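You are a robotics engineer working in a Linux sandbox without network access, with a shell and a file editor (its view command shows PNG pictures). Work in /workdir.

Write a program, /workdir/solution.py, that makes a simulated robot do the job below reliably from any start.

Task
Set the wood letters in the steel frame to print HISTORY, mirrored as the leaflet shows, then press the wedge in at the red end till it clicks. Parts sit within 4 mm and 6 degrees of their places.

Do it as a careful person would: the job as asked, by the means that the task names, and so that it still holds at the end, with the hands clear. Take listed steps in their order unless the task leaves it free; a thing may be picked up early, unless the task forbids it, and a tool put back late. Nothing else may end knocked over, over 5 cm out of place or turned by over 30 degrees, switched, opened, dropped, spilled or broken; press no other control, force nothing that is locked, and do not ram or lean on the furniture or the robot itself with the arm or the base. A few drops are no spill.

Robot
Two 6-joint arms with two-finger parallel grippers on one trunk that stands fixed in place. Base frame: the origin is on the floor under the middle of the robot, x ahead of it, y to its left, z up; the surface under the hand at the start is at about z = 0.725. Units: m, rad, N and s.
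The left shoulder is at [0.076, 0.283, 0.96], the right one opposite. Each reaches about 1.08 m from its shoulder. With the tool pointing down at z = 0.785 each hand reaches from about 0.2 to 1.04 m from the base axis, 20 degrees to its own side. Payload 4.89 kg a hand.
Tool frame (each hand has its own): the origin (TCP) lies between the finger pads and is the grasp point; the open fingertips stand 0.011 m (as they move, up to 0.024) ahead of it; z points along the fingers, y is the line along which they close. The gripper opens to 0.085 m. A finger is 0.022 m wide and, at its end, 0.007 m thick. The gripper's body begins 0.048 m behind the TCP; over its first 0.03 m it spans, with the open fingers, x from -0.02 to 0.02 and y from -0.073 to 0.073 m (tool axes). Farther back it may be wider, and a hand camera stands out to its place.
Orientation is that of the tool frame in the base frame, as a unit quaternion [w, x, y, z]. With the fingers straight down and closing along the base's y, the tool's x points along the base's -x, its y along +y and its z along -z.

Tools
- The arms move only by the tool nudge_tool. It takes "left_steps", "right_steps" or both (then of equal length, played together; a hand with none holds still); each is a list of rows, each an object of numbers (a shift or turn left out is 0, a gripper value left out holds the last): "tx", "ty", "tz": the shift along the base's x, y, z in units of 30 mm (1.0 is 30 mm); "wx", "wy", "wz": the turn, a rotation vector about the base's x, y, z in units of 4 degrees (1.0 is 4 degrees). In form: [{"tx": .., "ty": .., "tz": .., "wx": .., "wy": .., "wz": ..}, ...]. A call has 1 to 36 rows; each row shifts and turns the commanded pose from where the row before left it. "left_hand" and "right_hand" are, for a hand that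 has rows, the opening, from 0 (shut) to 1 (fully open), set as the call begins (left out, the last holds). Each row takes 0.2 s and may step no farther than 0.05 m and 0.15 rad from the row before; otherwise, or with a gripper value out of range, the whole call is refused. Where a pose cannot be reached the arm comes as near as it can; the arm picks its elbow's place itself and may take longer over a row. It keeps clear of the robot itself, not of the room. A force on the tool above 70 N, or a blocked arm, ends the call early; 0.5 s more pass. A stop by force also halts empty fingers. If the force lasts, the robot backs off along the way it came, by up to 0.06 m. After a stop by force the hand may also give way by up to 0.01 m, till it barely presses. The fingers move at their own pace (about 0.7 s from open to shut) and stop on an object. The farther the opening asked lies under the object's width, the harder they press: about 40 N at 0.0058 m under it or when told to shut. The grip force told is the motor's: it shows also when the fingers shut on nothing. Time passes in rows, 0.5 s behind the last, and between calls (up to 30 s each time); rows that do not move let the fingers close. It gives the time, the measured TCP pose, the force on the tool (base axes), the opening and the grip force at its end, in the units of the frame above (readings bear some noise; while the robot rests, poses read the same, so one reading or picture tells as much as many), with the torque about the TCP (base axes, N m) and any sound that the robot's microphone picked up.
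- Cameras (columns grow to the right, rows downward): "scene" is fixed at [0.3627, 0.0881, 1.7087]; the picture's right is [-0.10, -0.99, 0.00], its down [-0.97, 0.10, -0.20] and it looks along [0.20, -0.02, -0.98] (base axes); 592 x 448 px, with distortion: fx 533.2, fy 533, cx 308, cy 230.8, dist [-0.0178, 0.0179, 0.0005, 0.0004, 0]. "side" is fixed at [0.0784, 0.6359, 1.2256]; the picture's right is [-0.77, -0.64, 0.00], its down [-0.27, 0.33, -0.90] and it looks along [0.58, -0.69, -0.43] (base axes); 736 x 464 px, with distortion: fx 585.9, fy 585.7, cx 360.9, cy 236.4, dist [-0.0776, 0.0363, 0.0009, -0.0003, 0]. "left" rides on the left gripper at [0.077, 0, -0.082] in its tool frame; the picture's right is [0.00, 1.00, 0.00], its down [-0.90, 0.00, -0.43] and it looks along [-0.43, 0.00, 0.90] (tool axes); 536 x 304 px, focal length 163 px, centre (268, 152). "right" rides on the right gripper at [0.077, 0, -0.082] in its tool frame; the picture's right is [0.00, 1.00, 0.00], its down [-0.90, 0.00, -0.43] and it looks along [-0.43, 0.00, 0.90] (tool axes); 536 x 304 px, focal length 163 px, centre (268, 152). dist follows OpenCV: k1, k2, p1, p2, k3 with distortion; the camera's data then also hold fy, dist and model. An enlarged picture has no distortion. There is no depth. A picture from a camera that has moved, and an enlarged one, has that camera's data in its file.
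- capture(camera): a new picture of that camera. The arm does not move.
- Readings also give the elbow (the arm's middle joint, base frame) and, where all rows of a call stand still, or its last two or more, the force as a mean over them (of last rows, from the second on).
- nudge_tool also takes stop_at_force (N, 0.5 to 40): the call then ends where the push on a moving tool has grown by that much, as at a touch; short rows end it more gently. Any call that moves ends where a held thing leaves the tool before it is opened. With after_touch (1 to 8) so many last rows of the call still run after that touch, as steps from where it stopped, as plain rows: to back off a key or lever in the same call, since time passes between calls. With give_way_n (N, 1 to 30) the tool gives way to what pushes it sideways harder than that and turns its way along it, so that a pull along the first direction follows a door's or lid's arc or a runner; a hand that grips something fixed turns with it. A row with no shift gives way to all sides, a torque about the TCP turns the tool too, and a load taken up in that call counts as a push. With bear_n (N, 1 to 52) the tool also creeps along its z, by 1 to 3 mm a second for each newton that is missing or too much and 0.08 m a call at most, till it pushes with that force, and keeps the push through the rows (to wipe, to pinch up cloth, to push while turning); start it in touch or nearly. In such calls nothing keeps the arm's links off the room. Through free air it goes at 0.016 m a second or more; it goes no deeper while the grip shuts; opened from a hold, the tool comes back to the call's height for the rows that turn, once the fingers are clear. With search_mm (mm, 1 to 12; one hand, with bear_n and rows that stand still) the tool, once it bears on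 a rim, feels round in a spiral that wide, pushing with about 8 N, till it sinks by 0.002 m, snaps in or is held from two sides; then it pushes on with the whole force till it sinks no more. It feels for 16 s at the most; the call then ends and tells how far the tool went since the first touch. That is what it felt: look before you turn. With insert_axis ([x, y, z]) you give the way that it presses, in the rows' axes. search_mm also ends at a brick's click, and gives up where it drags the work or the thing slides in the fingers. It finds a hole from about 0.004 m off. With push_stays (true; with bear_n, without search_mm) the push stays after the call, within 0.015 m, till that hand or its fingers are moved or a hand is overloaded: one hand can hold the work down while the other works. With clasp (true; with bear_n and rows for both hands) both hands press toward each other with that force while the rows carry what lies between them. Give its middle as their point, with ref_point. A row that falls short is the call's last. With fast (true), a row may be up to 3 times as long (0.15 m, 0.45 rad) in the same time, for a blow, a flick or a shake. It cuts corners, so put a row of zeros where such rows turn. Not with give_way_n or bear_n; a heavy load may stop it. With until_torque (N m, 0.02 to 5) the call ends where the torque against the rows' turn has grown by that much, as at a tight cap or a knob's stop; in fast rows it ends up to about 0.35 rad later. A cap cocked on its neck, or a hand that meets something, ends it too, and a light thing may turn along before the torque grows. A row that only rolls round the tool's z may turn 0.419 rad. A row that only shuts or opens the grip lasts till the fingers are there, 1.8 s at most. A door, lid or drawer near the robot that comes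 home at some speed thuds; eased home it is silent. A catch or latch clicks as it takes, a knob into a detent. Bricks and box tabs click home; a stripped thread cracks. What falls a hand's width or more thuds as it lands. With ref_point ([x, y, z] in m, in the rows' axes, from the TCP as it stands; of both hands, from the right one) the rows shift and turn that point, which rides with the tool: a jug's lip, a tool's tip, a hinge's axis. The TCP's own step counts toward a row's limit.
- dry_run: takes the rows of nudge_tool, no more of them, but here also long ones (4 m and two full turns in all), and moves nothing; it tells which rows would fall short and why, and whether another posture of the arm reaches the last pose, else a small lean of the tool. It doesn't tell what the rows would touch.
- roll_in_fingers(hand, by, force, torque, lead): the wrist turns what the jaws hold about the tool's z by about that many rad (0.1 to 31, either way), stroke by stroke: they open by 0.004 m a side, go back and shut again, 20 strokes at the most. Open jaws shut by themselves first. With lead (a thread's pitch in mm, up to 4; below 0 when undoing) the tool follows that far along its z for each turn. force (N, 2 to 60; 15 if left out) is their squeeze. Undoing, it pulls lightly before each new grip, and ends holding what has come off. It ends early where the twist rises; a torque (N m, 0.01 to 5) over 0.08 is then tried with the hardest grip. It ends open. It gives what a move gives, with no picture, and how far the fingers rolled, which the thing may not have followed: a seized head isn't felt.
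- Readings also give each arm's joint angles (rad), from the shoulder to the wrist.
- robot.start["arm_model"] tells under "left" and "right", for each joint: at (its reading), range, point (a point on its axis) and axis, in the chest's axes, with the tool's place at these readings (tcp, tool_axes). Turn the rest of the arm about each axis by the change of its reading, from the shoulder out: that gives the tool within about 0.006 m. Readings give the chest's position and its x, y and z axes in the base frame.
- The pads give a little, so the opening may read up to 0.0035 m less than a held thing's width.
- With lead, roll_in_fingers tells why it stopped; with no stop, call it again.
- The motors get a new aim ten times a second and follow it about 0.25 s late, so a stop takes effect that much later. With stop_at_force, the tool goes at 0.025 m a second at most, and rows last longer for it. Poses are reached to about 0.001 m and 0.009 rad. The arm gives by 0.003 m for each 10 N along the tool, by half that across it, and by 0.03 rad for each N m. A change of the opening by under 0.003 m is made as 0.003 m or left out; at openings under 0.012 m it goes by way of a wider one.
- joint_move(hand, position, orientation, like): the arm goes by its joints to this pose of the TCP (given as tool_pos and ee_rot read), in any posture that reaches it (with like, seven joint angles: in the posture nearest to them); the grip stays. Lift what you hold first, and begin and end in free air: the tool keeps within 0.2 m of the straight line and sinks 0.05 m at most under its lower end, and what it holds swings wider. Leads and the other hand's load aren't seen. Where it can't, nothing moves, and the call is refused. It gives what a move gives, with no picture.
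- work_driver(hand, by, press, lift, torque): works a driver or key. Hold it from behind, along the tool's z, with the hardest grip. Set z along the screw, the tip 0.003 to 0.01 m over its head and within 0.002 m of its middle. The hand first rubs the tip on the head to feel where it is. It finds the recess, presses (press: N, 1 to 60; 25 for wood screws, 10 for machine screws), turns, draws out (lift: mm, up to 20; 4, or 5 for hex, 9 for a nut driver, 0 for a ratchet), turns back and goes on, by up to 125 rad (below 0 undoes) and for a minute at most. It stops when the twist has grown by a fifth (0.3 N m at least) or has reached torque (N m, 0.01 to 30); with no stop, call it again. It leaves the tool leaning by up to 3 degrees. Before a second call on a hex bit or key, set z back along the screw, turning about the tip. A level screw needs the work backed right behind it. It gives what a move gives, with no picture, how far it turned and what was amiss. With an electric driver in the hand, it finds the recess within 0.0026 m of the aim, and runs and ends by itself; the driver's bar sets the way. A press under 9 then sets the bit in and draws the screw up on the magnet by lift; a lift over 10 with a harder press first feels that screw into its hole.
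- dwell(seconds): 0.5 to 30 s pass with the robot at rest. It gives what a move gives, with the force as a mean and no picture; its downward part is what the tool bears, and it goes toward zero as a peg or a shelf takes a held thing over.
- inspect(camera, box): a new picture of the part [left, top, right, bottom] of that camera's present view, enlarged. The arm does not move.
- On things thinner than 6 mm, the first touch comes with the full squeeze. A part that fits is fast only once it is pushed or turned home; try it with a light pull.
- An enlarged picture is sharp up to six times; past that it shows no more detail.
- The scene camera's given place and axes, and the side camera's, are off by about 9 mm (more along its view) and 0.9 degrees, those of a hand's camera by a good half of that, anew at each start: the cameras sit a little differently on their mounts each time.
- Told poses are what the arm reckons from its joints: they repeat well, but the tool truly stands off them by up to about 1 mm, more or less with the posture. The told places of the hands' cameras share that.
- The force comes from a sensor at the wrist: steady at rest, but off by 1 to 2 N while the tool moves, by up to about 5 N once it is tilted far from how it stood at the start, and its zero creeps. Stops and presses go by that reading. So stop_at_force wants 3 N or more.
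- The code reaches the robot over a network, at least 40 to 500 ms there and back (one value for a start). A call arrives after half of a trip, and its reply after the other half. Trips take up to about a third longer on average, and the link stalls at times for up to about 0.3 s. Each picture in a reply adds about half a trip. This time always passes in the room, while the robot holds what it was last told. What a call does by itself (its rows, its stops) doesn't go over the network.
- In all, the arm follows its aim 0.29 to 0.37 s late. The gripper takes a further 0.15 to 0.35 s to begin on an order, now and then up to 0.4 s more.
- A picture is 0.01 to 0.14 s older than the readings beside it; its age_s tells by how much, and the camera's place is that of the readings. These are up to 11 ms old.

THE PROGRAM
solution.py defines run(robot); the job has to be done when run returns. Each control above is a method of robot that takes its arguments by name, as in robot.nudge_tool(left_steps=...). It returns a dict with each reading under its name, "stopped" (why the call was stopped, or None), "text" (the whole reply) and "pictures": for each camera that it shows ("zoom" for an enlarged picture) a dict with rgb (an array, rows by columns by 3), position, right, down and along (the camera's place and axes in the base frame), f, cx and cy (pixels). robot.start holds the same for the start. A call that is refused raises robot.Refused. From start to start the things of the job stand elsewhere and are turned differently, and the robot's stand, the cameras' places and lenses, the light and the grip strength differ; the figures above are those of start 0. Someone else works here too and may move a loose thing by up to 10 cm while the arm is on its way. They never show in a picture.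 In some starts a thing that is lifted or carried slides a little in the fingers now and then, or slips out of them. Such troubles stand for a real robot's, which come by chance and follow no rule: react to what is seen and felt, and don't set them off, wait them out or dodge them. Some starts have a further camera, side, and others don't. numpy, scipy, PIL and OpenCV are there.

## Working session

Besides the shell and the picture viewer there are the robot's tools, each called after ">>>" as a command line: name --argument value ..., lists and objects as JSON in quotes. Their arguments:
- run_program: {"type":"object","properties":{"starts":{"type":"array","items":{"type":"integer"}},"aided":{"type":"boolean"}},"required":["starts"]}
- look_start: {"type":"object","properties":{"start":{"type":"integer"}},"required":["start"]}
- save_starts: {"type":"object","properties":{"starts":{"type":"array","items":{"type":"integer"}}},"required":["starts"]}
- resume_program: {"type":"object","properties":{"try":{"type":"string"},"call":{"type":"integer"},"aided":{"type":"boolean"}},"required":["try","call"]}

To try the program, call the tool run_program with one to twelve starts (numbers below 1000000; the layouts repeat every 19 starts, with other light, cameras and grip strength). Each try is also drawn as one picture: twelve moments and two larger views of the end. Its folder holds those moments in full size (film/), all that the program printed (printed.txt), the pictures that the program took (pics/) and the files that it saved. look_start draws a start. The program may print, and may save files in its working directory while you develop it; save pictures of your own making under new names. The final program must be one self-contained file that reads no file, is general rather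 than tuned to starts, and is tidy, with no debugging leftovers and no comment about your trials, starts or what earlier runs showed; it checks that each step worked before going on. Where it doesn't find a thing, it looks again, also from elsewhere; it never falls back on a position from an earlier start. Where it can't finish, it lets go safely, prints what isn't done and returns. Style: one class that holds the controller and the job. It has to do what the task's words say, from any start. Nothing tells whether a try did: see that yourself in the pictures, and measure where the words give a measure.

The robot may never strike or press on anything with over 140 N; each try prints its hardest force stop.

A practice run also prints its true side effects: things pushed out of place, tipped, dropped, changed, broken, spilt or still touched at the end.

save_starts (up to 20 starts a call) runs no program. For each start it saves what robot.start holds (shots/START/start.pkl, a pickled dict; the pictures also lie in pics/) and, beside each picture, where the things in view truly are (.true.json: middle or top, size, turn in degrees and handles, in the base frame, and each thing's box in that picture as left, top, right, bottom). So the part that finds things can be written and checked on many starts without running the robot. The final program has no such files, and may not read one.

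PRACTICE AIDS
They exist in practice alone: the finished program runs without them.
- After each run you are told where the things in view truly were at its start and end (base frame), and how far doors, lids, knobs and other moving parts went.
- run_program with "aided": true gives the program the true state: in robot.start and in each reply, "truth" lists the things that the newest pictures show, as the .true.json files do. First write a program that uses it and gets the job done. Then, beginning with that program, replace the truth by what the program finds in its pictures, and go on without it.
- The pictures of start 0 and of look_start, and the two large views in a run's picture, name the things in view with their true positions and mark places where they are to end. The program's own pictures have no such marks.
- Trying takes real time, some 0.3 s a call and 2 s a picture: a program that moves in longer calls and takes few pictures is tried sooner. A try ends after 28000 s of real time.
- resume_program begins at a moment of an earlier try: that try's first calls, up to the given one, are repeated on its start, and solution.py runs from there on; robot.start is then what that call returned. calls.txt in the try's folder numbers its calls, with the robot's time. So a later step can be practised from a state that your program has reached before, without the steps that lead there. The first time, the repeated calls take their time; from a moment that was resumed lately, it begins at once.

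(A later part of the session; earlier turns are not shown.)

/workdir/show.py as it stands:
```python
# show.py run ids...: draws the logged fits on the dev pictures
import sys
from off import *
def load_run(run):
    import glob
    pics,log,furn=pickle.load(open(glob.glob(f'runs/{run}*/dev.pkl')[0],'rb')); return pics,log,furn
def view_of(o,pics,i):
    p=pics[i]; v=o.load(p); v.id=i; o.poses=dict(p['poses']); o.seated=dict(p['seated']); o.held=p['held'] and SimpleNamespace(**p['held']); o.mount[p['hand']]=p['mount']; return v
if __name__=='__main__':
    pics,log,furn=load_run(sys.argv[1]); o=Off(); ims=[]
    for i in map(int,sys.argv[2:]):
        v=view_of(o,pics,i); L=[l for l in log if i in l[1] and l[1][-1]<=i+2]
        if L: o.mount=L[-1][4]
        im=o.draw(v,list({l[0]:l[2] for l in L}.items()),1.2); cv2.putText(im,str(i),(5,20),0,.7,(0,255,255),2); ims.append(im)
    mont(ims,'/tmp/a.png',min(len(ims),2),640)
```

```bash
cd /workdir && cut -c1-200 runs/011_start19/log.txt | head -330
```

```text
  #1 t=3 r x10 {} -> [399.4, -479.6, 949.5] F[0.0, -0.3, 0.1] w85.3 
  #2 t=5 l x5 {} -> [609.6, 99.3, 979.6] F[0.7, -1.0, -0.4] w85.3 
  #4 t=7 l x3 {} -> [610.6, 0.4, 979.8] F[1.0, -1.1, -0.8] w85.3 
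LEAFLET [779.   0. 725.] yaw -2.0 up [0.891 0.    0.454]
  #6 t=11 l x5 {'left_hand': 1.0} -> [640.2, 179.9, 1010.5] F[-1.0, 0.5, 0.7] w85.3 
  #8 t=14 l x10 {} -> [400.6, 479.6, 950.2] F[-0.3, -0.1, -0.4] w85.3 
  #9 t=18 r x10 {'right_hand': 1.0} -> [639.8, -179.2, 1009.3] F[0.3, 0.1, -0.6] w85.3 
TRAY [(array([ 516., -558.]), array([ 740., -292.]))]
  #11 t=25 r x5 {'right_hand': 1.0} -> [643.3, -190.2, 820.6] F[0.3, 0.4, -0.5] w85.3 
    search(0.5s) S v[4] 0.80 [ 650.6 -198.1  743.7] yaw 85.9 up [-0.005  0.003  1.   ]
  #13 t=27 r x3 {'right_hand': 1.0} -> [679.7, -193.9, 817.2] F[-0.1, 0.5, -0.5] w85.3 
    search(0.5s) S v[5] 0.79 [ 652.2 -198.1  742.3] yaw 85.8 up [-0.002 -0.042  0.999]
  #15 t=32 r x11 {'right_hand': 1.0} -> [652.5, -197.8, 821.5] F[0.5, -0.3, 0.1] w85.3 
    search(0.5s) S v[6] 0.80 [ 647.7 -198.5  743.1] yaw 85.7 up [ 0.009 -0.001  1.   ]
  #17 t=36 r x11 {'right_hand': 1.0} -> [623.6, -202.9, 818.8] F[0.0, -0.7, -0.2] w85.3 
    search(0.5s) S v[7] 0.76 [ 649.8 -198.   743.8] yaw 85.8 up [-0.004  0.003  1.   ]
  #19 t=40 r x11 {'right_hand': 1.0} -> [650.4, -198.4, 823.1] F[-0.1, -0.1, -0.3] w85.3 
    search(0.5s) S v[8] 0.75 [ 652.  -201.3  742.9] yaw 86.1 up [-0.    -0.009  1.   ]
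    mount right [-1.9 -1.9  1.9] [0.25 0.   0.04] misfit 0.145
    fit S v[4, 5, 6, 7, 8] 0.79 [ 649.6 -200.1  740.5] yaw 85.8 up [0.002 0.004 1.   ]
  #21 t=44 r x12 {} -> [400.3, -479.8, 948.6] F[0.1, 0.3, -0.5] w85.3 
  #22 t=48 l x12 {'left_hand': 1.0} -> [717.0, 168.8, 820.6] F[-0.6, -0.3, -0.3] w85.3 
    search(0.4s) T v[9] 0.82 [720.1 173.  726.6] yaw 13.7 up [-0.005  0.013  1.   ]
  #24 t=50 l x3 {'left_hand': 1.0} -> [750.2, 168.7, 814.6] F[-1.4, 0.9, 0.1] w85.3 
    search(0.4s) T v[10] 0.83 [717.2 173.4 727.3] yaw 13.4 up [-0.006 -0.006  1.   ]
  #26 t=54 l x11 {'left_hand': 1.0} -> [717.4, 174.2, 814.9] F[-0.4, 0.9, -0.2] w85.3 
    search(0.4s) T v[11] 0.80 [718.5 172.2 727.1] yaw 13.5 up [-0.01  -0.009  1.   ]
  #28 t=59 l x11 {'left_hand': 1.0} -> [694.6, 176.5, 814.8] F[0.4, -1.2, -1.0] w85.3 
    search(0.4s) T v[12] 0.84 [723.  172.6 726.8] yaw 13.6 up [-0.005  0.007  1.   ]
  #30 t=63 l x11 {'left_hand': 1.0} -> [723.0, 172.8, 814.5] F[-0.5, 0.6, -0.2] w85.3 
    search(0.4s) T v[13] 0.82 [720.8 171.6 726.7] yaw 13.6 up [0.009 0.009 1.   ]
    mount left [-0.8  1.7 -7.4] [-0.46 -0.11 -0.28] misfit 0.087
    fit T v[9, 10, 11, 12, 13] 0.85 [719.6 171.9 734.7] yaw 13.8 up [-0.002  0.001  1.   ]
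TRAY [(array([ 512., -558.]), array([ 736., -292.]))]
  #32 t=70 l x12 {'left_hand': 1.0} -> [600.0, 42.0, 815.1] F[-0.2, 0.0, 0.1] w85.3 
  #34 t=75 l x19 {'left_hand': 1.0} -> [600.2, 42.1, 814.5] F[-0.3, 0.8, 0.2] w85.3 
    search(0.5s) frame v[14, 15] 0.67 [601.7  42.9 730.8] yaw -89.7 up [0.001 0.004 1.   ]
  #36 t=85 l x19 {'left_hand': 1.0} -> [566.0, 296.8, 820.4] F[-0.6, 0.0, -0.2] w85.3 
    search(0.2s) R v[16] 0.83 [567.5 296.7 741. ] yaw 90.2 up [-0.006 -0.003  1.   ]
  #38 t=88 l x7 {} -> [399.9, 480.8, 949.2] F[0.2, -0.1, -0.1] w85.3 
  #39 t=91 r x11 {'right_hand': 1.0} -> [564.2, -131.2, 820.3] F[0.3, -0.2, -0.1] w85.3 
    search(0.2s) I v[17] 0.79 [ 567.4 -130.2  740.9] yaw 90.2 up [-0.02  -0.005  1.   ]
  #41 t=94 r x3 {'right_hand': 1.0} -> [649.2, -133.3, 820.6] F[0.1, -0.4, -0.5] w85.3 
    search(0.3s) Y v[18] 0.81 [ 651.2 -132.2  741.2] yaw -179.8 up [0.005 0.01  1.   ]
  #43 t=98 r x12 {} -> [399.8, -479.0, 950.1] F[0.0, 0.2, -0.4] w85.3 
  #44 t=101 l x9 {'left_hand': 1.0} -> [518.0, 193.9, 820.6] F[-0.1, 0.3, -0.3] w85.3 
    search(0.2s) H v[19] 0.82 [521.5 195.  740.2] yaw 20.0 up [ 0.266 -0.097  0.959]
  #46 t=107 l x9 {} -> [400.0, 481.0, 949.5] F[-0.7, 0.1, -0.4] w85.3 
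  #47 t=111 r x18 {'right_hand': 1.0} -> [540.3, -180.5, 820.9] F[0.0, -0.2, -0.6] w85.3 
  #49 t=116 r x15 {'right_hand': 1.0} -> [540.7, -180.9, 820.9] F[0.3, -0.1, -0.5] w85.3 
  #51 t=120 r x15 {'right_hand': 1.0} -> [540.8, -180.9, 821.1] F[0.1, 0.1, -0.4] w85.3 
    search(3.0s) wedge v[20, 21, 22] 0.69 [ 544.6 -177.8  740. ] yaw -35.7 up [-0.02   0.003  1.   ]
    search(4.8s) O v[2] 0.73 [597.1 141.9 737.4] yaw 14.9 up [0.98  0.19  0.053]
    search(5.3s) O v[3] 0.57 [ 688.3 -278.5  751.1] yaw 0.2 up [-0.011  0.958  0.286]
    implausible O
    implausible O
  #53 t=138 r x15 {} -> [398.8, -480.4, 949.8] F[-0.2, 0.3, -0.2] w85.3 
  #54 t=142 l x16 {'left_hand': 1.0} -> [597.2, 143.9, 816.7] F[-0.5, 0.2, 0.1] w85.3 
  #56 t=147 l x15 {'left_hand': 1.0} -> [597.0, 143.0, 816.9] F[-0.4, 0.7, 0.1] w85.3 
  #58 t=151 l x15 {'left_hand': 1.0} -> [597.3, 143.8, 816.8] F[0.1, 0.1, 0.2] w85.3 
    search(2.6s) O v[23, 24, 25] 0.48 [602.5 134.1 736.6] yaw 90.3 up [-0.004  0.069 -0.998]
    search(8.9s) O v[23, 24, 25] 0.48 [602.5 134.1 736.6] yaw 90.3 up [-0.004  0.069 -0.998]
    search(8.8s) O v[23, 24, 25] 0.41 [602.  128.5 737.1] yaw -179.4 up [-0.027  0.593 -0.805]
    search(4.8s) O v[2] 0.49 [763.7 407.7 747. ] yaw 170.1 up [-0.232  0.94  -0.25 ]
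    search(5.3s) O v[3] 0.64 [ 637.7 -133.3  742.5] yaw -152.0 up [ 0.988  0.067 -0.136]
    implausible O
  #60 t=189 l x33 {'left_hand': 1.0} -> [762.2, 407.5, 826.2] F[-0.3, -0.1, 0.0] w85.3 
  #62 t=194 l x15 {'left_hand': 1.0} -> [762.3, 407.3, 826.6] F[-0.2, -0.3, -0.1] w85.3 
  #64 t=198 l x15 {'left_hand': 1.0} -> [762.3, 407.2, 826.2] F[-0.6, -0.1, 0.0] w85.3 
    search(3.3s) O v[26, 27, 28] 0.30 [788.7 443.1 758.4] yaw -90.8 up [-0.081 -0.05  -0.995]
    search(13.0s) O v[26, 27, 28] 0.28 [775.4 422.7 757.9] yaw 180.0 up [-0.     0.962 -0.274]
    search(14.0s) O v[26, 27, 28] 0.27 [772.7 444.6 752.5] yaw 90.5 up [ 0.002 -0.019 -1.   ]
  #66 t=232 l x14 {'left_hand': 1.0} -> [559.2, 89.4, 1010.0] F[-1.1, 0.8, -0.3] w85.3 
  #68 t=236 l x11 {} -> [399.4, 479.6, 949.3] F[0.2, -0.4, 0.3] w85.3 
  #69 t=240 r x11 {'right_hand': 1.0} -> [560.1, -89.7, 1010.3] F[0.4, 0.4, -0.8] w85.3 
    search(5.3s) O v[29] 0.74 [594.1 141.3 747.6] yaw -62.6 up [ 0.989  0.066 -0.129]
    search(5.4s) O v[30] 0.49 [ 521.7 -166.1  743.4] yaw -109.1 up [ 0.983 -0.182 -0.028]
    implausible O
    implausible O
  #71 t=256 r x11 {} -> [399.9, -480.6, 949.7] F[0.6, -0.2, 0.2] w85.3 
  #72 t=261 l x16 {'left_hand': 1.0} -> [593.1, 140.6, 828.0] F[-0.6, 0.2, 0.7] w85.3 
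  #74 t=265 l x15 {'left_hand': 1.0} -> [593.1, 140.5, 828.0] F[-0.1, 0.6, 0.6] w85.3 
  #76 t=270 l x15 {'left_hand': 1.0} -> [593.2, 140.9, 828.1] F[-0.1, 0.7, 0.5] w85.3 
    search(2.8s) O v[31, 32, 33] 0.48 [602.5 134.3 736.5] yaw 90.4 up [ 0.009  0.077 -0.997]
    search(9.5s) O v[31, 32, 33] 0.48 [602.5 134.3 736.5] yaw 90.4 up [ 0.009  0.077 -0.997]
    search(9.6s) O v[31, 32, 33] 0.48 [602.5 134.3 736.5] yaw 90.4 up [ 0.009  0.077 -0.997]
    search(5.1s) O v[29] 0.53 [693.4 330.4 748.6] yaw 118.9 up [-0.215  0.976  0.036]
    search(5.3s) O v[30] 0.49 [ 521.7 -166.1  743.4] yaw -109.1 up [ 0.983 -0.182 -0.028]
    implausible O
  #78 t=307 l x32 {'left_hand': 1.0} -> [692.4, 329.8, 827.9] F[-0.1, -0.1, 0.3] w85.3 
  #80 t=312 l x15 {'left_hand': 1.0} -> [692.5, 329.8, 828.2] F[-0.2, -0.2, 0.3] w85.3 
  #82 t=316 l x15 {'left_hand': 1.0} -> [692.3, 329.8, 828.1] F[-0.2, -0.3, 0.2] w85.3 
    search(3.5s) O v[34, 35, 36] 0.82 [701.9 339.5 738.3] yaw -89.6 up [0.254 0.001 0.967]
PICK H left merit 4.3 opening 54 width 40 
  #84 t=325 l x18 {'left_hand': 0.635} -> [498.0, 194.8, 814.9] F[1.2, -0.7, 0.0] w54.5 
    fit H v[37] 0.84 [521.4 194.9 740.7] yaw 20.0 up [ 0.278 -0.101  0.955]
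    fit H v[19, 37] 0.84 [521.6 195.  740.5] yaw 20.1 up [ 0.279 -0.099  0.955]
  #86 t=329 l x12 {'stop_at_force': 8} -> [514.0, 194.7, 763.6] F[1.1, -0.7, 0.3] w54.5 
  #87 t=332 l x1 {'left_hand': 0.0} -> [513.9, 194.8, 763.6] F[0.8, -0.6, 0.6] w40.0 
  #88 t=333 l x4 {} -> [514.6, 194.9, 815.4] F[0.5, -0.8, -0.7] w40.0 
  #89 t=337 l x15 {} -> [602.7, -107.2, 815.0] F[-0.7, 0.1, 0.1] w40.0 
    search(0.1s) H v[38] 0.67 [ 602.9 -106.9  791.4] yaw -89.5 up [-0.018  0.017  1.   ]
    grip change [ 0.3  0.  -0.4] [-0.5  1.1 -0. ]
    fit frame v[38] 0.65 [601.3  42.3 730.8] yaw -90.0 up [0.001 0.004 1.   ]
  #91 t=340 l x4 {} -> [601.6, -46.5, 800.7] F[-0.9, -0.1, 0.2] w40.0 
  #92 t=342 l x8 {'stop_at_force': 14} -> [602.0, -46.8, 769.5] F[-0.6, 0.0, 0.9] w40.0 
  #93 t=344 l x2 {'stop_at_force': 8} -> [601.7, -48.3, 769.6] F[0.1, 2.4, 1.3] w40.0 
  #94 t=346 l x1 {'left_hand': 0.553} -> [601.6, -49.6, 769.5] F[0.0, 0.5, 0.2] w46.7 
  #95 t=348 l x4 {} -> [601.8, -48.6, 815.0] F[-0.5, -0.1, -0.2] w46.7 
    fit frame v[39] 0.55 [601.4  41.7 730.8] yaw -90.1 up [0.001 0.004 1.   ]
    search(0.0s) H v[39] 0.75 [601.6 -49.1 745. ] yaw -89.6 up [0.005 0.01  1.   ]
    seat H True [-0.5  0.4  0.1] [ 0.4 -0.2  0.5]
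PICK I right merit 4.0 opening 54 width 40 
  #97 t=353 l x16 {} -> [400.0, 479.0, 949.1] F[-0.5, 0.2, 0.1] w46.7 
  #98 t=356 r x14 {'right_hand': 0.635} -> [567.3, -133.2, 815.4] F[-0.7, -0.1, -0.3] w54.5 
    fit I v[40] 0.84 [ 567.6 -130.3  741.2] yaw 90.1 up [ 0.007 -0.006  1.   ]
    fit I v[17, 40] 0.82 [ 567.6 -130.   740.5] yaw 90.2 up [-0.002 -0.006  1.   ]
  #100 t=360 r x12 {'stop_at_force': 8} -> [567.3, -134.4, 764.6] F[0.2, 0.4, -0.6] w54.5 
  #101 t=362 r x1 {'right_hand': 0.0} -> [567.3, -134.4, 764.6] F[0.1, 0.3, -0.6] w0.0 
  #102 t=364 r x1 {'right_hand': 0.635} -> [567.3, -134.4, 764.6] F[0.1, 0.4, -0.4] w53.5 
  #103 t=366 r x4 {} -> [566.9, -133.9, 814.9] F[0.0, -0.1, -1.1] w53.5 
  #104 t=369 r x9 {'right_hand': 1.0} -> [567.5, -130.0, 820.8] F[0.3, -0.2, -0.2] w85.3 
    search(0.2s) I v[41] 0.17 [ 574.8 -124.4  742.3] yaw 92.3 up [-0.086  0.095  0.992]
  #106 t=374 r x15 {'right_hand': 1.0} -> [567.5, -129.8, 820.8] F[0.1, -0.6, 0.0] w85.3 
  #108 t=378 r x15 {'right_hand': 1.0} -> [567.5, -129.8, 820.8] F[0.2, 0.3, 0.2] w85.3 
  #110 t=383 r x15 {'right_hand': 1.0} -> [567.6, -130.0, 820.9] F[0.3, 0.7, 0.1] w85.3 
    search(3.5s) I v[42, 43, 44] 0.75 [ 585.7 -105.4  740.1] yaw 90.8 up [-0.002 -0.004 -1.   ]
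    implausible I
Trying again: the fingers did not get hold of I.
  #112 t=390 r x13 {'right_hand': 1.0} -> [639.7, -180.1, 1009.3] F[0.5, 0.2, -0.9] w85.3 
  #114 t=394 r x10 {} -> [399.6, -479.3, 949.7] F[0.2, 0.3, -0.3] w85.3 
  #115 t=397 l x10 {'left_hand': 1.0} -> [640.3, 179.2, 1009.0] F[-1.2, 0.8, 0.2] w85.3 
  #117 t=402 l x10 {} -> [400.0, 479.3, 949.3] F[0.2, -0.4, 0.3] w85.3 
  #118 t=406 r x11 {'right_hand': 1.0} -> [581.8, -107.7, 820.8] F[0.2, 0.0, -0.5] w85.3 
    search(0.2s) I v[47] 0.77 [ 585.4 -105.7  740.8] yaw 90.6 up [-0.01  -0.008  1.   ]
PICK I right merit 3.9 opening 54 width 40 
  #120 t=409 r x9 {'right_hand': 0.635} -> [585.0, -108.6, 814.4] F[0.2, -0.2, -0.1] w54.5 
    fit I v[48] 0.80 [ 585.4 -106.   741. ] yaw 90.4 up [ 0.008 -0.007  1.   ]
    fit I v[47, 48] 0.76 [ 585.4 -105.7  740.3] yaw 90.6 up [-0.002 -0.003  1.   ]
  #122 t=413 r x12 {'stop_at_force': 8} -> [585.8, -109.5, 764.0] F[0.2, -0.1, 0.0] w54.5 
  #123 t=416 r x1 {'right_hand': 0.0} -> [585.8, -109.4, 764.1] F[0.3, -0.2, 0.2] w40.0 
  #124 t=418 r x4 {} -> [585.2, -109.5, 815.0] F[0.8, -0.2, -0.4] w40.0 
  #125 t=423 r x22 {} -> [600.8, -74.5, 814.7] F[0.1, 0.0, -0.5] w40.0 
    search(0.1s) I v[49] 0.60 [601.2 -78.7 791.4] yaw -92.1 up [-0.02  -0.029  0.999]
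    grip change [-0.   0.2 -0.6] [2.  1.5 1.9]
    fit frame v[49] 0.56 [601.1  41.8 730.8] yaw -89.8 up [0.001 0.004 1.   ]
    search(0.0s) H v[49] 0.73 [601.4 -48.9 745. ] yaw -89.5 up [-0.002  0.011  1.   ]
    seat H True [-0.5  0.1  0.1] [0.4 0.2 0.3]
  #127 t=425 r x3 {} -> [599.5, -17.1, 799.8] F[0.3, -0.4, -0.3] w40.0 
  #128 t=428 r x8 {'stop_at_force': 14} -> [600.3, -16.7, 770.3] F[2.6, 0.2, 0.6] w40.0 
  #129 t=429 r x2 {'stop_at_force': 8} -> [600.3, -18.8, 770.1] F[1.7, 0.9, -0.5] w40.0 
  #130 t=431 r x1 {'right_hand': 0.553} -> [599.3, -18.9, 770.0] F[0.3, 0.0, -0.1] w46.7 
  #131 t=433 r x3 {} -> [597.4, -17.9, 814.6] F[0.0, -0.3, -0.5] w46.7 
    fit frame v[50] 0.54 [601.2  42.  730.8] yaw -89.6 up [0.001 0.004 1.   ]
    search(0.0s) I v[50] 0.81 [601.6 -22.5 745.2] yaw -87.6 up [0.007 0.001 1.   ]
    seat I True [-1.3 -0.   0.3] [-0.1 -0.3  2. ]
PICK S right merit 3.9 opening 54 width 40 
  #133 t=439 r x21 {'right_hand': 0.635} -> [650.2, -200.4, 815.0] F[-0.2, 0.7, -0.5] w53.5 
    fit S v[51] 0.81 [ 649.5 -200.2  740.8] yaw 85.5 up [ 0.003 -0.002  1.   ]
    fit S v[7, 8, 51] 0.78 [ 649.5 -200.   740.5] yaw 85.7 up [0.002 0.006 1.   ]
  #135 t=443 r x12 {'stop_at_force': 8} -> [650.2, -201.3, 764.6] F[0.3, -0.4, 0.1] w53.5 
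  #136 t=445 r x1 {'right_hand': 0.0} -> [650.3, -201.4, 764.6] F[0.4, -0.1, 0.0] w40.0 
  #137 t=447 r x4 {} -> [649.9, -201.3, 815.1] F[0.2, 0.5, -0.3] w40.0 
  #138 t=452 r x22 {} -> [601.8, -56.0, 814.4] F[0.0, -0.5, -0.3] w40.0 
    search(0.1s) S v[52] 0.68 [602.1 -56.6 790.7] yaw -87.7 up [-0.028  0.015  0.999]
    grip change [ 0.4  0.3 -0.3] [-0.8  1.6 -1.9]
    fit frame v[52] 0.48 [601.   42.  730.8] yaw -89.8 up [0.001 0.004 1.   ]
    search(0.0s) I v[52] 0.81 [601.2 -22.4 745.2] yaw -87.4 up [-0.003  0.008  1.   ]
    seat I True [-1.4  0.   0.3] [0.2 0.2 2.4]
  #140 t=454 r x3 {} -> [600.8, 1.9, 800.7] F[-0.1, -0.2, -0.7] w40.0 
  #141 t=457 r x8 {'stop_at_force': 14} -> [601.8, 2.3, 770.0] F[2.6, 0.4, 1.0] w40.0 
  #142 t=458 r x2 {'stop_at_force': 8} -> [601.6, -0.6, 770.0] F[3.1, 1.4, -0.7] w40.0 
  #143 t=460 r x1 {'right_hand': 0.553} -> [600.7, -0.6, 768.9] F[0.0, 0.3, 0.1] w46.7 
  #144 t=462 r x4 {} -> [600.2, 0.1, 814.8] F[0.4, 0.6, -0.5] w46.7 
    fit frame v[53] 0.53 [601.4  42.  730.8] yaw -89.9 up [0.001 0.004 1.   ]
    search(0.0s) S v[53] 0.76 [602.   -2.9 744. ] yaw -89.4 up [0.002 0.038 0.999]
    seat S True [ 1.6  0.6 -0.9] [ 1.9 -0.1  0.5]
PICK T left merit 3.8 opening 54 width 40 
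  #146 t=467 r x15 {} -> [399.1, -479.2, 949.3] F[0.1, 0.3, -0.6] w46.7 
  #147 t=470 l x12 {'left_hand': 0.635} -> [718.9, 170.7, 814.6] F[0.1, 0.0, -0.1] w54.5 
    fit T v[54] 0.84 [719.7 171.8 735. ] yaw 13.8 up [ 0.001 -0.005  1.   ]
    fit T v[12, 13, 54] 0.86 [719.7 171.9 734.8] yaw 13.9 up [0.001 0.    1.   ]
  #149 t=474 l x13 {'stop_at_force': 8} -> [719.5, 170.9, 758.9] F[-0.1, 0.2, 0.8] w54.5 
  #150 t=477 l x1 {'left_hand': 0.0} -> [719.5, 170.8, 758.9] F[0.1, 0.3, 0.7] w40.0 
  #151 t=478 l x4 {} -> [719.6, 171.8, 814.7] F[0.4, 0.2, -0.3] w40.0 
  #152 t=482 l x13 {} -> [601.0, -33.8, 814.4] F[0.6, 0.5, 0.7] w40.0 
    search(0.1s) T v[55] 0.70 [601.8 -33.2 789.6] yaw -89.8 up [-0.024  0.011  1.   ]
    grip change [0.7 0.7 0.8] [-0.4  1.5  0.1]
    fit frame v[55] 0.61 [601.1  42.  730.8] yaw -90.1 up [0.001 0.004 1.   ]
    search(0.0s) S v[55] 0.80 [601.5  -2.2 743.7] yaw -90.0 up [-0.006  0.041  0.999]
    seat S True [ 0.8  0.5 -1.1] [2.1 0.4 0. ]
  #154 t=484 l x3 {} -> [600.2, 23.7, 801.9] F[0.2, -0.4, 0.6] w40.0 
  #155 t=487 l x8 {'stop_at_force': 14} -> [600.8, 24.1, 771.1] F[3.2, 0.4, 2.7] w40.0 
  #156 t=488 l x2 {'stop_at_force': 8} -> [600.9, 23.3, 771.0] F[2.1, 3.4, 3.3] w40.0 
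  #157 t=491 l x1 {'left_hand': 0.553} -> [600.9, 23.2, 771.0] F[-0.3, 0.6, 1.0] w46.7 
  #158 t=492 l x3 {} -> [599.5, 22.6, 813.7] F[0.0, 0.3, -0.4] w46.7 
    fit frame v[56] 0.58 [601.2  42.  730.8] yaw -89.6 up [0.001 0.004 1.   ]
    search(0.0s) T v[56] 0.82 [600.8  22.6 744.9] yaw -89.7 up [0.004 0.009 1.   ]
    seat T True [ 0.2 -0.4  0.1] [ 0.3 -0.2 -0.2]
PICK O left merit 3.9 opening 54 width 40 
  #160 t=498 l x22 {'left_hand': 0.635} -> [701.4, 359.3, 814.1] F[-0.4, 0.0, 0.0] w53.5 
    fit O v[57] 0.86 [701.9 339.  739.3] yaw -89.9 up [0.251 0.007 0.968]
    fit O v[34, 35, 36, 57] 0.79 [701.9 339.5 738.3] yaw -89.7 up [0.253 0.001 0.967]
  #162 t=503 l x13 {'stop_at_force': 8} -> [701.6, 344.7, 761.0] F[-0.6, 0.1, 0.6] w53.5 
  #163 t=505 l x1 {'left_hand': 0.0} -> [701.1, 344.9, 761.0] F[-0.9, -0.1, 3.1] w40.0 
  #164 t=507 l x4 {} -> [701.8, 345.1, 813.8] F[-0.2, -0.4, -0.4] w40.0 
  #165 t=512 l x22 {} -> [600.6, -7.4, 813.8] F[0.2, -0.2, -0.1] w40.0 
    search(0.1s) O v[58] 0.68 [601.2  -7.4 791. ] yaw -89.5 up [-0.004  0.009  1.   ]
    grip change [ 0.   0.5 -1.2] [-0.4  0.3  0. ]
    fit frame v[58] 0.69 [601.2  42.2 730.8] yaw -89.8 up [0.001 0.004 1.   ]
    search(0.0s) T v[58] 0.82 [600.9  22.7 744.7] yaw -90.0 up [-0.     0.007  1.   ]
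    seat T True [ 0.3 -0.3 -0.1] [ 0.2  0.1 -0.2]
  #167 t=515 l x4 {} -> [599.8, 54.7, 798.6] F[-0.1, -0.2, 0.0] w40.0 
  #168 t=517 l x8 {'stop_at_force': 14} -> [600.9, 54.6, 769.1] F[2.5, 0.1, 1.3] w40.0 
  #169 t=519 l x2 {'stop_at_force': 8} -> [600.7, 53.3, 768.9] F[3.2, 1.3, 0.4] w40.0 
  #170 t=520 l x1 {'left_hand': 0.553} -> [599.7, 52.5, 768.8] F[0.0, 0.5, 0.4] w46.7 
  #171 t=522 l x4 {} -> [599.7, 52.5, 814.7] F[-0.8, 0.4, 0.3] w46.7 
    fit frame v[59] 0.59 [601.5  42.2 730.8] yaw -89.6 up [0.001 0.004 1.   ]
    search(0.0s) O v[59] 0.85 [601.   53.  744.7] yaw -89.7 up [0.003 0.002 1.   ]
    seat O True [-0.3 -0.4 -0.1] [-0.1 -0.1 -0.1]
PICK R left merit 4.1 opening 54 width 40 
  #173 t=528 l x23 {'left_hand': 0.635} -> [567.7, 296.9, 814.7] F[0.0, 0.1, 0.3] w53.5 
    fit R v[60] 0.81 [567.5 296.9 741.4] yaw 90.2 up [ 0.004 -0.     1.   ]
    fit R v[16, 60] 0.82 [567.5 296.8 741.3] yaw 90.2 up [ 0.001 -0.002  1.   ]
  #175 t=532 l x11 {'stop_at_force': 8} -> [567.4, 296.8, 765.1] F[0.3, 0.4, 0.5] w53.5 
  #176 t=534 l x1 {'left_hand': 0.0} -> [567.3, 296.7, 765.2] F[0.4, 0.0, 0.9] w40.0 
  #177 t=536 l x4 {} -> [567.5, 296.9, 814.5] F[0.1, -0.1, 0.3] w40.0 
  #178 t=541 l x23 {} -> [602.1, 27.7, 814.1] F[-0.3, 0.6, 0.3] w40.0 
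    search(0.1s) R v[61] 0.65 [602.3  27.5 789.6] yaw -89.1 up [-0.01   0.015  1.   ]
    grip change [-0.2  0.1  0.5] [-0.7  0.6 -0.6]
    fit frame v[61] 0.69 [601.1  42.1 730.8] yaw -89.6 up [0.001 0.004 1.   ]
    search(0.0s) O v[61] 0.85 [600.6  53.1 744.9] yaw -89.8 up [ 0.002 -0.004  1.   ]
    seat O True [-0.5 -0.4  0.1] [-0.5 -0.1 -0.1]
  #180 t=544 l x4 {} -> [601.4, 87.0, 801.2] F[-0.8, 0.2, -0.3] w40.0 
  #181 t=546 l x8 {'stop_at_force': 14} -> [601.0, 87.0, 770.3] F[-0.4, 0.1, -0.1] w40.0 
  #182 t=548 l x2 {'stop_at_force': 8} -> [601.0, 85.0, 770.1] F[-0.3, 0.8, 0.3] w40.0 
  #183 t=549 l x1 {'left_hand': 0.553} -> [601.0, 85.0, 770.1] F[-0.5, 0.0, 0.2] w46.7 
  #184 t=551 l x3 {} -> [600.9, 84.8, 814.1] F[-0.5, 0.5, -0.3] w46.7 
    fit frame v[62] 0.62 [601.3  42.7 730.8] yaw -89.6 up [0.001 0.004 1.   ]
    search(0.0s) R v[62] 0.83 [600.5  84.4 744.4] yaw -89.6 up [-0.002  0.006  1.   ]
    seat R True [ 1.4 -0.4 -0.4] [ 0.1  0.1 -0. ]
PICK Y right merit 3.9 opening 54 width 40 
  #186 t=555 l x14 {} -> [399.2, 479.8, 950.6] F[-0.2, 0.4, 0.4] w46.7 
  #187 t=559 r x12 {'right_hand': 0.635} -> [651.1, -131.3, 815.4] F[-0.2, 0.5, -0.1] w53.5 
    fit Y v[63] 0.83 [ 651.3 -132.2  741.3] yaw -179.7 up [0.006 0.002 1.   ]
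    fit Y v[18, 63] 0.84 [ 651.2 -132.2  741.5] yaw -179.8 up [0.005 0.008 1.   ]
  #189 t=562 r x11 {'stop_at_force': 8} -> [652.1, -131.9, 765.3] F[-0.2, 0.4, 0.3] w53.5 
  #190 t=565 r x1 {'right_hand': 0.0} -> [652.0, -131.9, 765.4] F[-0.3, 0.4, 0.6] w40.0 
  #191 t=566 r x4 {} -> [651.4, -131.8, 815.1] F[-0.2, -0.2, -0.3] w40.0 
  #192 t=570 r x12 {} -> [601.0, 117.3, 814.4] F[0.1, 0.1, 0.4] w40.0 
    search(0.1s) Y v[64] 0.68 [600.4 116.8 790.6] yaw -86.9 up [ 0.011 -0.044  0.999]
    grip change [ 0.5  0.8 -0.2] [-2.9  0.6 -2.7]
    fit frame v[64] 0.47 [602.   42.7 730.8] yaw -89.6 up [0.001 0.004 1.   ]
    search(0.0s) R v[64] 0.75 [601.1  83.5 744.5] yaw -90.2 up [0.013 0.018 1.   ]
    seat R True [ 2.3 -0.6 -0.3] [ 0.8 -0.7 -0.6]
  #194 t=572 r x1 {} -> [601.1, 114.9, 800.4] F[0.1, 0.4, 0.7] w40.0 
  #195 t=574 r x8 {'stop_at_force': 14} -> [599.9, 115.7, 775.9] F[-6.8, -1.7, 11.9] w40.0 
  #196 t=576 r x2 {} -> [602.3, 115.8, 809.5] F[-0.8, -0.5, 0.1] w40.0 
  #197 t=577 r x2 {} -> [601.4, 116.8, 815.1] F[0.0, 0.0, 0.2] w40.0 
    search(0.1s) Y v[65] 0.70 [602.2 116.7 790.8] yaw -89.3 up [ 0.002 -0.013  1.   ]
    grip change [-0.3 -0.3  0.5] [-0.9 -0.1 -0.8]
    fit frame v[65] 0.54 [602.4  40.7 730.8] yaw -89.4 up [0.001 0.004 1.   ]
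    search(0.0s) R v[65] 0.73 [601.5  83.6 744.2] yaw -90.2 up [0.007 0.025 1.   ]
    seat R True [ 0.1 -0.4 -0.6] [ 1.2 -0.4 -0.9]
  #199 t=579 r x1 {} -> [599.9, 114.6, 800.7] F[0.0, 0.0, 0.6] w40.0 
  #200 t=582 r x8 {'stop_at_force': 14} -> [599.5, 115.5, 775.7] F[-5.2, -2.0, 11.4] w40.0 
  #201 t=583 r x2 {} -> [600.9, 116.4, 809.2] F[0.1, 0.0, -0.6] w40.0 
  #202 t=584 r x2 {} -> [601.2, 116.4, 815.1] F[-0.2, 0.0, -0.3] w40.0 
    search(0.1s) Y v[66] 0.68 [601.9 116.3 790.7] yaw -90.0 up [-0.001  0.015  1.   ]
    grip change [0.1 0.5 0.2] [ 0.8 -0.   0.8]
    fit frame v[66] 0.50 [602.5  40.7 730.8] yaw -89.2 up [0.001 0.004 1.   ]
    search(0.0s) R v[66] 0.72 [601.3  83.6 744.2] yaw -90.1 up [0.012 0.02  1.   ]
    seat R True [ 0.2 -0.5 -0.6] [ 0.9 -0.7 -0.9]
  #204 t=586 r x1 {} -> [599.9, 115.5, 801.5] F[-0.3, 0.3, -0.3] w40.0 
  #205 t=589 r x8 {'stop_at_force': 14} -> [600.2, 116.0, 774.9] F[-2.5, 0.1, -0.4] w40.0 stopped in row 8 (right hand): the force on the tool changed by as much as was asked; the 
  #206 t=591 r x3 {} -> [601.9, 116.0, 816.0] F[0.3, 0.0, 0.3] w40.0 
    search(0.1s) Y v[67] 0.70 [602.6 116.  791.8] yaw -89.1 up [0.002 0.008 1.   ]
    grip change [-0.1 -0.2 -0.3] [ 0.1  0.2 -0.1]
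    fit frame v[67] 0.51 [602.4  40.4 730.8] yaw -89.3 up [0.001 0.004 1.   ]
    search(0.0s) R v[67] 0.72 [601.3  83.5 744.8] yaw -90.3 up [0.015 0.024 1.   ]
    seat R True [ 0.  -0.4  0. ] [ 1.2 -0.9 -1. ]
  #208 t=592 r x1 {} -> [600.8, 116.1, 800.9] F[0.2, 0.3, 0.6] w40.0 
  #209 t=595 r x8 {'stop_at_force': 14} -> [600.1, 115.7, 771.3] F[-2.8, -1.4, 3.5] w40.0 
  #210 t=596 r x2 {'stop_at_force': 8} -> [600.2, 115.1, 771.4] F[-0.4, 7.0, 0.2] w40.0 
  #211 t=598 r x1 {'right_hand': 0.553} -> [600.2, 114.7, 771.3] F[-0.1, 0.1, 0.1] w46.7 
  #212 t=600 r x3 {} -> [598.5, 111.6, 815.0] F[0.3, 0.2, 0.3] w46.7 
    fit frame v[68] 0.43 [602.1  41.8 730.8] yaw -89.8 up [0.001 0.004 1.   ]
Trying again: Y is not seen in its place.
  #214 t=605 r x16 {} -> [399.9, -479.8, 948.7] F[0.2, -0.3, -0.5] w46.7 
  #215 t=608 l x13 {'left_hand': 1.0} -> [601.9, 40.2, 814.8] F[-0.2, 0.1, 0.5] w85.3 
  #217 t=614 l x19 {'left_hand': 1.0} -> [602.6, 40.3, 815.4] F[-0.2, 0.7, -0.2] w85.3 
    search(0.5s) frame v[69, 70] 0.62 [601.5  42.8 730.8] yaw -89.8 up [0.003 0.005 1.   ]
  #219 t=620 l x19 {'left_hand': 1.0} -> [601.9, -24.2, 824.1] F[-0.1, 0.6, 0.2] w85.3 
    fit frame v[71] 0.66 [601.4  41.5 730.8] yaw -89.8 up [0.003 0.005 1.   ]
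    search(0.0s) H v[71] 0.77 [601.9 -49.5 744.4] yaw -89.8 up [0.006 0.012 1.   ]
    seat H True [-0.2  0.3 -0.6] [ 0.4 -0.2  0. ]
    search(0.0s) I v[71] 0.80 [602.8 -24.  742.6] yaw -90.5 up [0.01  0.034 0.999]
    seat I True [-0.5  1.3 -2.4] [ 1.7 -0.4 -0.7]
    search(0.0s) S v[71] 0.76 [601.   -3.  745.2] yaw -89.7 up [ 0.015 -0.012  1.   ]
    seat S True [ 0.1 -0.4  0.3] [-1.  -0.7  0.2]
  #221 t=622 l x2 {'left_hand': 1.0} -> [601.6, 52.5, 824.8] F[-0.5, -0.2, -0.1] w85.3 
    fit frame v[72] 0.54 [601.6  41.5 730.8] yaw -89.9 up [0.003 0.005 1.   ]
    search(0.0s) T v[72] 0.79 [602.3  21.6 743. ] yaw -89.6 up [0.001 0.027 1.   ]
    seat T True [ 0.3  0.7 -1.9] [1.2 0.1 0.2]
    search(0.0s) O v[72] 0.77 [600.8  52.1 745.3] yaw -89.1 up [ 0.009 -0.004  1.   ]
    seat O True [-0.4 -0.7  0.5] [-0.5 -0.3  0.8]
    search(0.0s) R v[72] 0.79 [601.2  84.5 744.2] yaw -89.8 up [-0.006  0.002  1.   ]
    seat R True [-0.5 -0.2 -0.4] [-0.1  0.5  0. ]
  #223 t=624 l x3 {'left_hand': 1.0} -> [601.3, 115.0, 827.4] F[0.0, 0.3, 0.3] w85.3 
    search(0.2s) Y v[73] 0.81 [601.3 115.8 745.6] yaw -91.6 up [-0.001 -0.01   1.   ]
  #225 t=626 l x4 {'left_hand': 1.0} -> [602.1, -25.6, 824.6] F[-0.4, 0.2, 0.7] w85.3 
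    fit frame v[74] 0.59 [601.5  41.5 730.8] yaw -89.8 up [0.003 0.005 1.   ]
    search(0.0s) H v[74] 0.73 [601.9 -49.5 744.8] yaw -89.9 up [0.008 0.012 1.   ]
    seat H True [-0.3  0.2 -0.3] [ 0.4 -0.3 -0. ]
    search(0.0s) I v[74] 0.78 [602.6 -24.  743.1] yaw -90.5 up [0.015 0.031 0.999]
    seat I True [-0.5  1.  -1.9] [ 1.5 -0.7 -0.7]
    search(0.0s) S v[74] 0.71 [600.7  -3.2 745.9] yaw -89.5 up [ 0.02  -0.018  1.   ]
    seat S True [-0.  -0.8  1. ] [-1.3 -1.   0.3]
  #227 t=628 l x2 {'left_hand': 1.0} -> [601.7, 52.3, 824.8] F[0.1, 0.3, 0.2] w85.3 
    fit frame v[75] 0.59 [601.5  41.5 730.8] yaw -89.9 up [0.003 0.005 1.   ]
    search(0.0s) T v[75] 0.79 [602.1  21.9 743.2] yaw -89.6 up [-0.003  0.027  1.   ]
    seat T True [-0.   0.7 -1.7] [1.2 0.3 0.3]
    search(0.0s) O v[75] 0.77 [600.6  52.2 745.4] yaw -89.2 up [ 0.009 -0.004  1.   ]
    seat O True [-0.3 -0.7  0.6] [-0.5 -0.4  0.6]
    search(0.0s) R v[75] 0.79 [600.8  84.6 744.7] yaw -89.9 up [-0.001 -0.001  1.   ]
    seat R True [-0.3 -0.5 -0. ] [-0.3  0.2 -0. ]
  #229 t=630 l x2 {'left_hand': 1.0} -> [601.5, 115.4, 824.9] F[-0.5, -0.2, 0.0] w85.3 
    fit frame v[76] 0.62 [601.8  42.  730.8] yaw -90.0 up [0.003 0.005 1.   ]
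    search(0.0s) Y v[76] 0.76 [601.7 115.3 744.8] yaw -91.7 up [0.005 0.002 1.   ]
    seat Y True [-1.2 -0.1  0.2] [-0.2 -0.1 -1.7]
```

View /workdir/runs/011_start19/film.png

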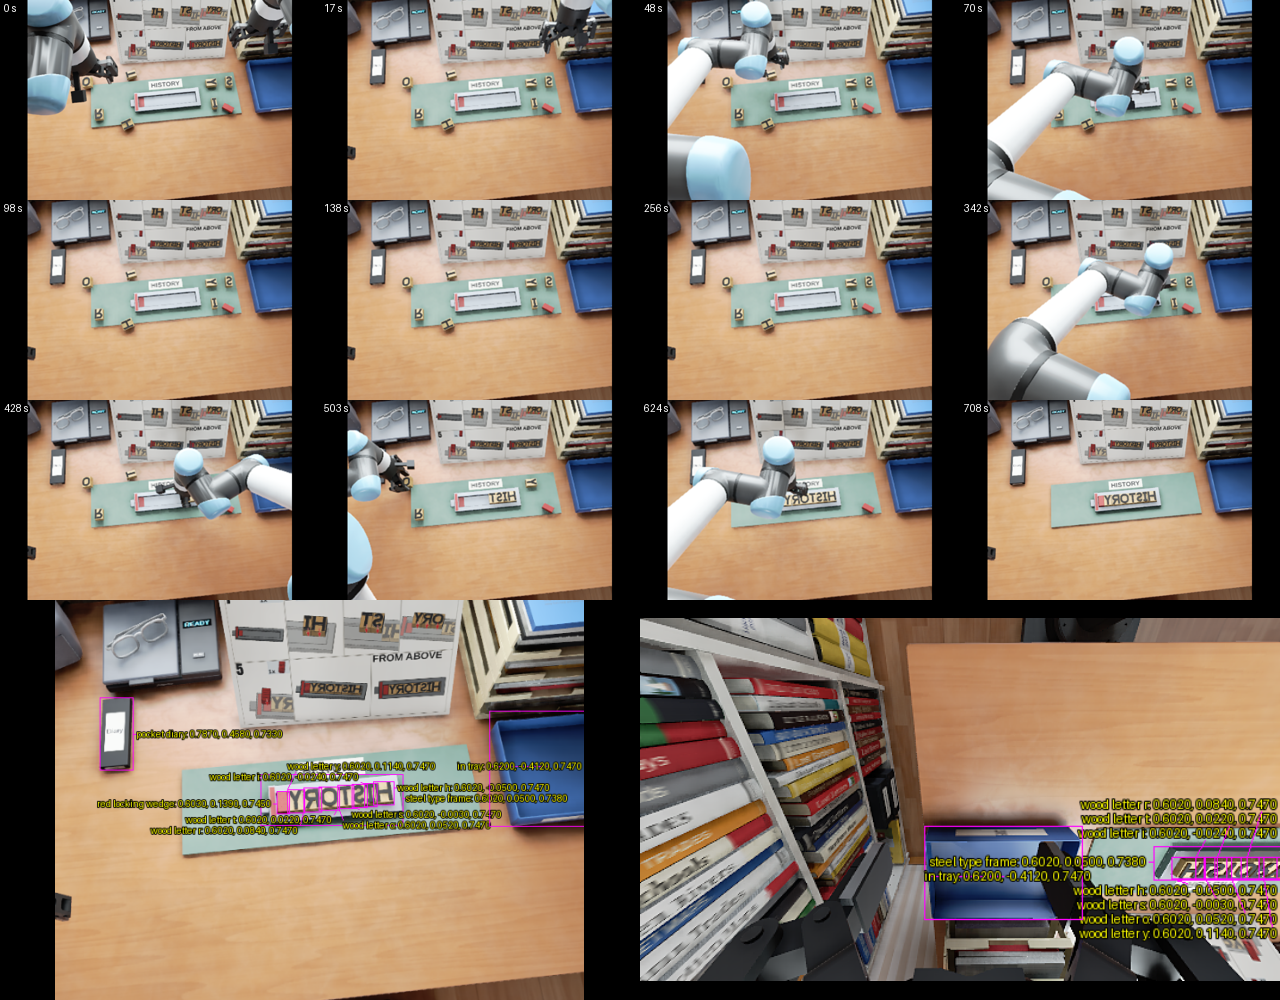

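```bash
cd /workdir && cut -c1-200 runs/011_start19/log.txt | tail -n +331; python show.py 011 2 3 64 68
```

```text
PICK wedge right merit 4.1 opening 54 width 40 
  #231 t=634 l x11 {} -> [399.7, 479.0, 949.7] F[-0.2, 0.2, 0.2] w85.3 
  #232 t=637 r x10 {'right_hand': 0.635} -> [543.4, -177.7, 814.3] F[0.2, -0.3, 0.0] w53.5 
    fit wedge v[77] 0.82 [ 544.2 -177.7  741.4] yaw -35.8 up [ 0.001 -0.005  1.   ]
    fit wedge v[20, 21, 22, 77] 0.72 [ 544.7 -177.8  740.1] yaw -35.7 up [-0.01   0.001  1.   ]
  #234 t=641 r x12 {'stop_at_force': 8} -> [542.5, -176.5, 764.4] F[0.1, 0.5, 0.5] w53.5 
  #235 t=643 r x1 {'right_hand': 0.0} -> [542.4, -176.5, 764.5] F[-0.1, 0.5, 0.5] w40.0 
  #236 t=645 r x4 {} -> [542.3, -176.7, 814.7] F[0.3, 0.4, -0.7] w40.0 
  #237 t=648 r x8 {} -> [601.8, 87.4, 814.7] F[-0.3, 0.2, -0.3] w40.0 
    search(0.0s) wedge v[78] 0.73 [602.5  83.3 790.1] yaw -90.0 up [ 0.023 -0.007  1.   ]
    grip change [-1.   0.5  0.6] [ 0.8 -1.1  0.2]
    fit frame v[78] 0.59 [602.2  42.  730.8] yaw -89.8 up [0.003 0.005 1.   ]
    search(0.0s) Y v[78] 0.77 [602. 116. 745.] yaw -91.2 up [-0.014  0.018  1.   ]
    seat Y True [-1.9  0.1  0.4] [ 0.7  1.  -1.5]
  #239 t=650 r x3 {} -> [600.7, 143.4, 800.7] F[0.2, -0.1, -0.1] w40.0 
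  #240 t=653 r x8 {'stop_at_force': 14} -> [601.2, 142.4, 772.1] F[-0.4, -3.7, 3.7] w40.0 
  #241 t=655 r x1 {'right_hand': 0.553} -> [601.1, 142.2, 771.9] F[-0.2, -0.6, 0.5] w46.7 
  #242 t=656 r x3 {} -> [600.2, 143.0, 813.9] F[0.5, 0.0, 0.2] w46.7 
    fit frame v[79] 0.55 [602.7  41.8 730.8] yaw -89.6 up [0.003 0.005 1.   ]
    search(0.0s) wedge v[79] 0.81 [601.9 140.1 747.7] yaw -89.7 up [-0.008  0.001  1.   ]
    seat wedge True [-0.7 -0.1  3.2] [-0.2  0.7 -0.1]
  #244 t=661 r x17 {} -> [399.2, -479.0, 950.0] F[0.3, 0.1, -0.1] w46.7 
  #245 t=665 l x11 {'left_hand': 0.0} -> [602.3, 139.4, 814.6] F[0.0, -0.1, 0.5] w0.0 
    fit frame v[80] 0.62 [602.   42.1 730.8] yaw -89.9 up [0.003 0.005 1.   ]
  #247 t=669 l x15 {'stop_at_force': 4} -> [602.6, 140.4, 780.4] F[0.1, -0.1, 1.5] w0.0 stopped in row 15 (left hand): the force on the tool changed by as much as was asked; the 
  #248 t=672 l x8 {'bear_n': 12} -> [602.9, 140.3, 780.1] F[-1.8, 0.9, 11.9] w0.0 
  #249 t=674 l x8 {'bear_n': 22} -> [603.2, 140.5, 780.0] F[-4.8, 2.4, 21.6] w0.0 
  #250 t=677 l x8 {'bear_n': 34} -> [602.9, 140.4, 778.9] F[-7.4, 3.2, 34.0] w0.0 
     TEXT heard: snap
  #251 t=680 l x13 {} -> [602.9, 140.5, 794.6] F[0.2, -0.1, 0.4] w0.0 
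  #252 t=682 l x2 {} -> [601.5, 139.9, 814.8] F[0.4, 0.0, 0.6] w0.0 
  #253 t=684 l x5 {'left_hand': 1.0} -> [601.5, -24.7, 825.5] F[0.4, 0.2, 0.4] w85.3 
    fit frame v[81] 0.72 [601.5  41.4 730.8] yaw -89.9 up [0.003 0.005 1.   ]
    search(0.0s) H v[81] 0.77 [601.8 -49.6 744.4] yaw -89.8 up [-0.002  0.008  1.   ]
    seat H True [-0.3  0.3 -0.7] [0.2 0.3 0.1]
    search(0.0s) I v[81] 0.79 [603.  -24.1 742.3] yaw -90.5 up [0.004 0.034 0.999]
    seat I False [-0.4  1.4 -2.7] [ 1.7 -0.1 -0.6]
Trying again: I is not seen in its place.
  #255 t=688 l x14 {} -> [400.0, 479.8, 949.6] F[0.3, -0.3, 0.0] w85.3 
  #256 t=692 r x13 {'right_hand': 1.0} -> [600.9, -24.2, 825.6] F[-0.5, -0.2, -0.2] w85.3 
    search(0.2s) I v[82] 0.80 [601.9 -24.  743.9] yaw -90.7 up [0.006 0.017 1.   ]
  #258 t=696 r x13 {} -> [399.4, -480.6, 949.8] F[-0.5, -0.1, -0.3] w85.3 
  #259 t=700 l x14 {'left_hand': 1.0} -> [601.6, -25.6, 825.4] F[0.2, 1.1, 0.4] w85.3 
    fit frame v[83] 0.67 [601.4  41.3 730.8] yaw -89.9 up [0.003 0.005 1.   ]
    search(0.0s) H v[83] 0.76 [601.8 -49.6 744.5] yaw -89.8 up [-0.001  0.013  1.   ]
    seat H True [-0.4  0.3 -0.6] [0.5 0.2 0.1]
    search(0.0s) I v[83] 0.80 [602.4 -24.2 743. ] yaw -90.6 up [0.013 0.027 1.   ]
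    seat I True [-0.4  1.  -2. ] [ 1.3 -0.6 -0.7]
    search(0.0s) S v[83] 0.75 [601.   -3.2 745.1] yaw -89.7 up [ 0.01  -0.011  1.   ]
    seat S True [-0.1 -0.4  0.2] [-0.9 -0.4  0.1]
  #261 t=702 l x2 {'left_hand': 1.0} -> [601.6, 53.1, 825.0] F[-0.2, -0.7, 0.4] w85.3 
    fit frame v[84] 0.59 [601.6  41.3 730.8] yaw -89.9 up [0.003 0.005 1.   ]
    search(0.0s) T v[84] 0.79 [602.4  21.6 743. ] yaw -89.6 up [0.002 0.03  1.   ]
    seat T True [ 0.3  0.8 -1.9] [1.4 0.1 0.3]
    search(0.0s) O v[84] 0.78 [601.   52.  745.2] yaw -89.2 up [0.011 0.001 1.   ]
    seat O True [-0.4 -0.6  0.4] [-0.2 -0.5  0.7]
    search(0.0s) R v[84] 0.79 [601.1  84.4 744.5] yaw -89.9 up [-0.002  0.003  1.   ]
    seat R True [-0.4 -0.3 -0.2] [-0.1  0.3 -0. ]
  #263 t=704 l x2 {'left_hand': 1.0} -> [601.3, 127.8, 824.5] F[0.0, 0.2, 0.6] w85.3 
    fit frame v[85] 0.62 [602.4  41.8 730.8] yaw -90.0 up [0.003 0.005 1.   ]
    search(0.0s) Y v[85] 0.80 [601.9 114.4 745.5] yaw -90.0 up [-0.    -0.007  1.   ]
    seat Y True [-0.5 -0.5  0.9] [-0.7  0.2  0. ]
    search(0.0s) wedge v[85] 0.74 [599.9 138.5 749. ] yaw -89.8 up [ 0.008 -0.037  0.999]
    seat wedge True [-0.1 -2.5  4.5] [-2.4 -0.3  0.3]
HISTORY is set and the wedge has clicked home.
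  #265 t=708 l x11 {} -> [399.8, 480.1, 949.5] F[0.1, 0.0, 0.2] w85.3 
SUM cpu 169
```

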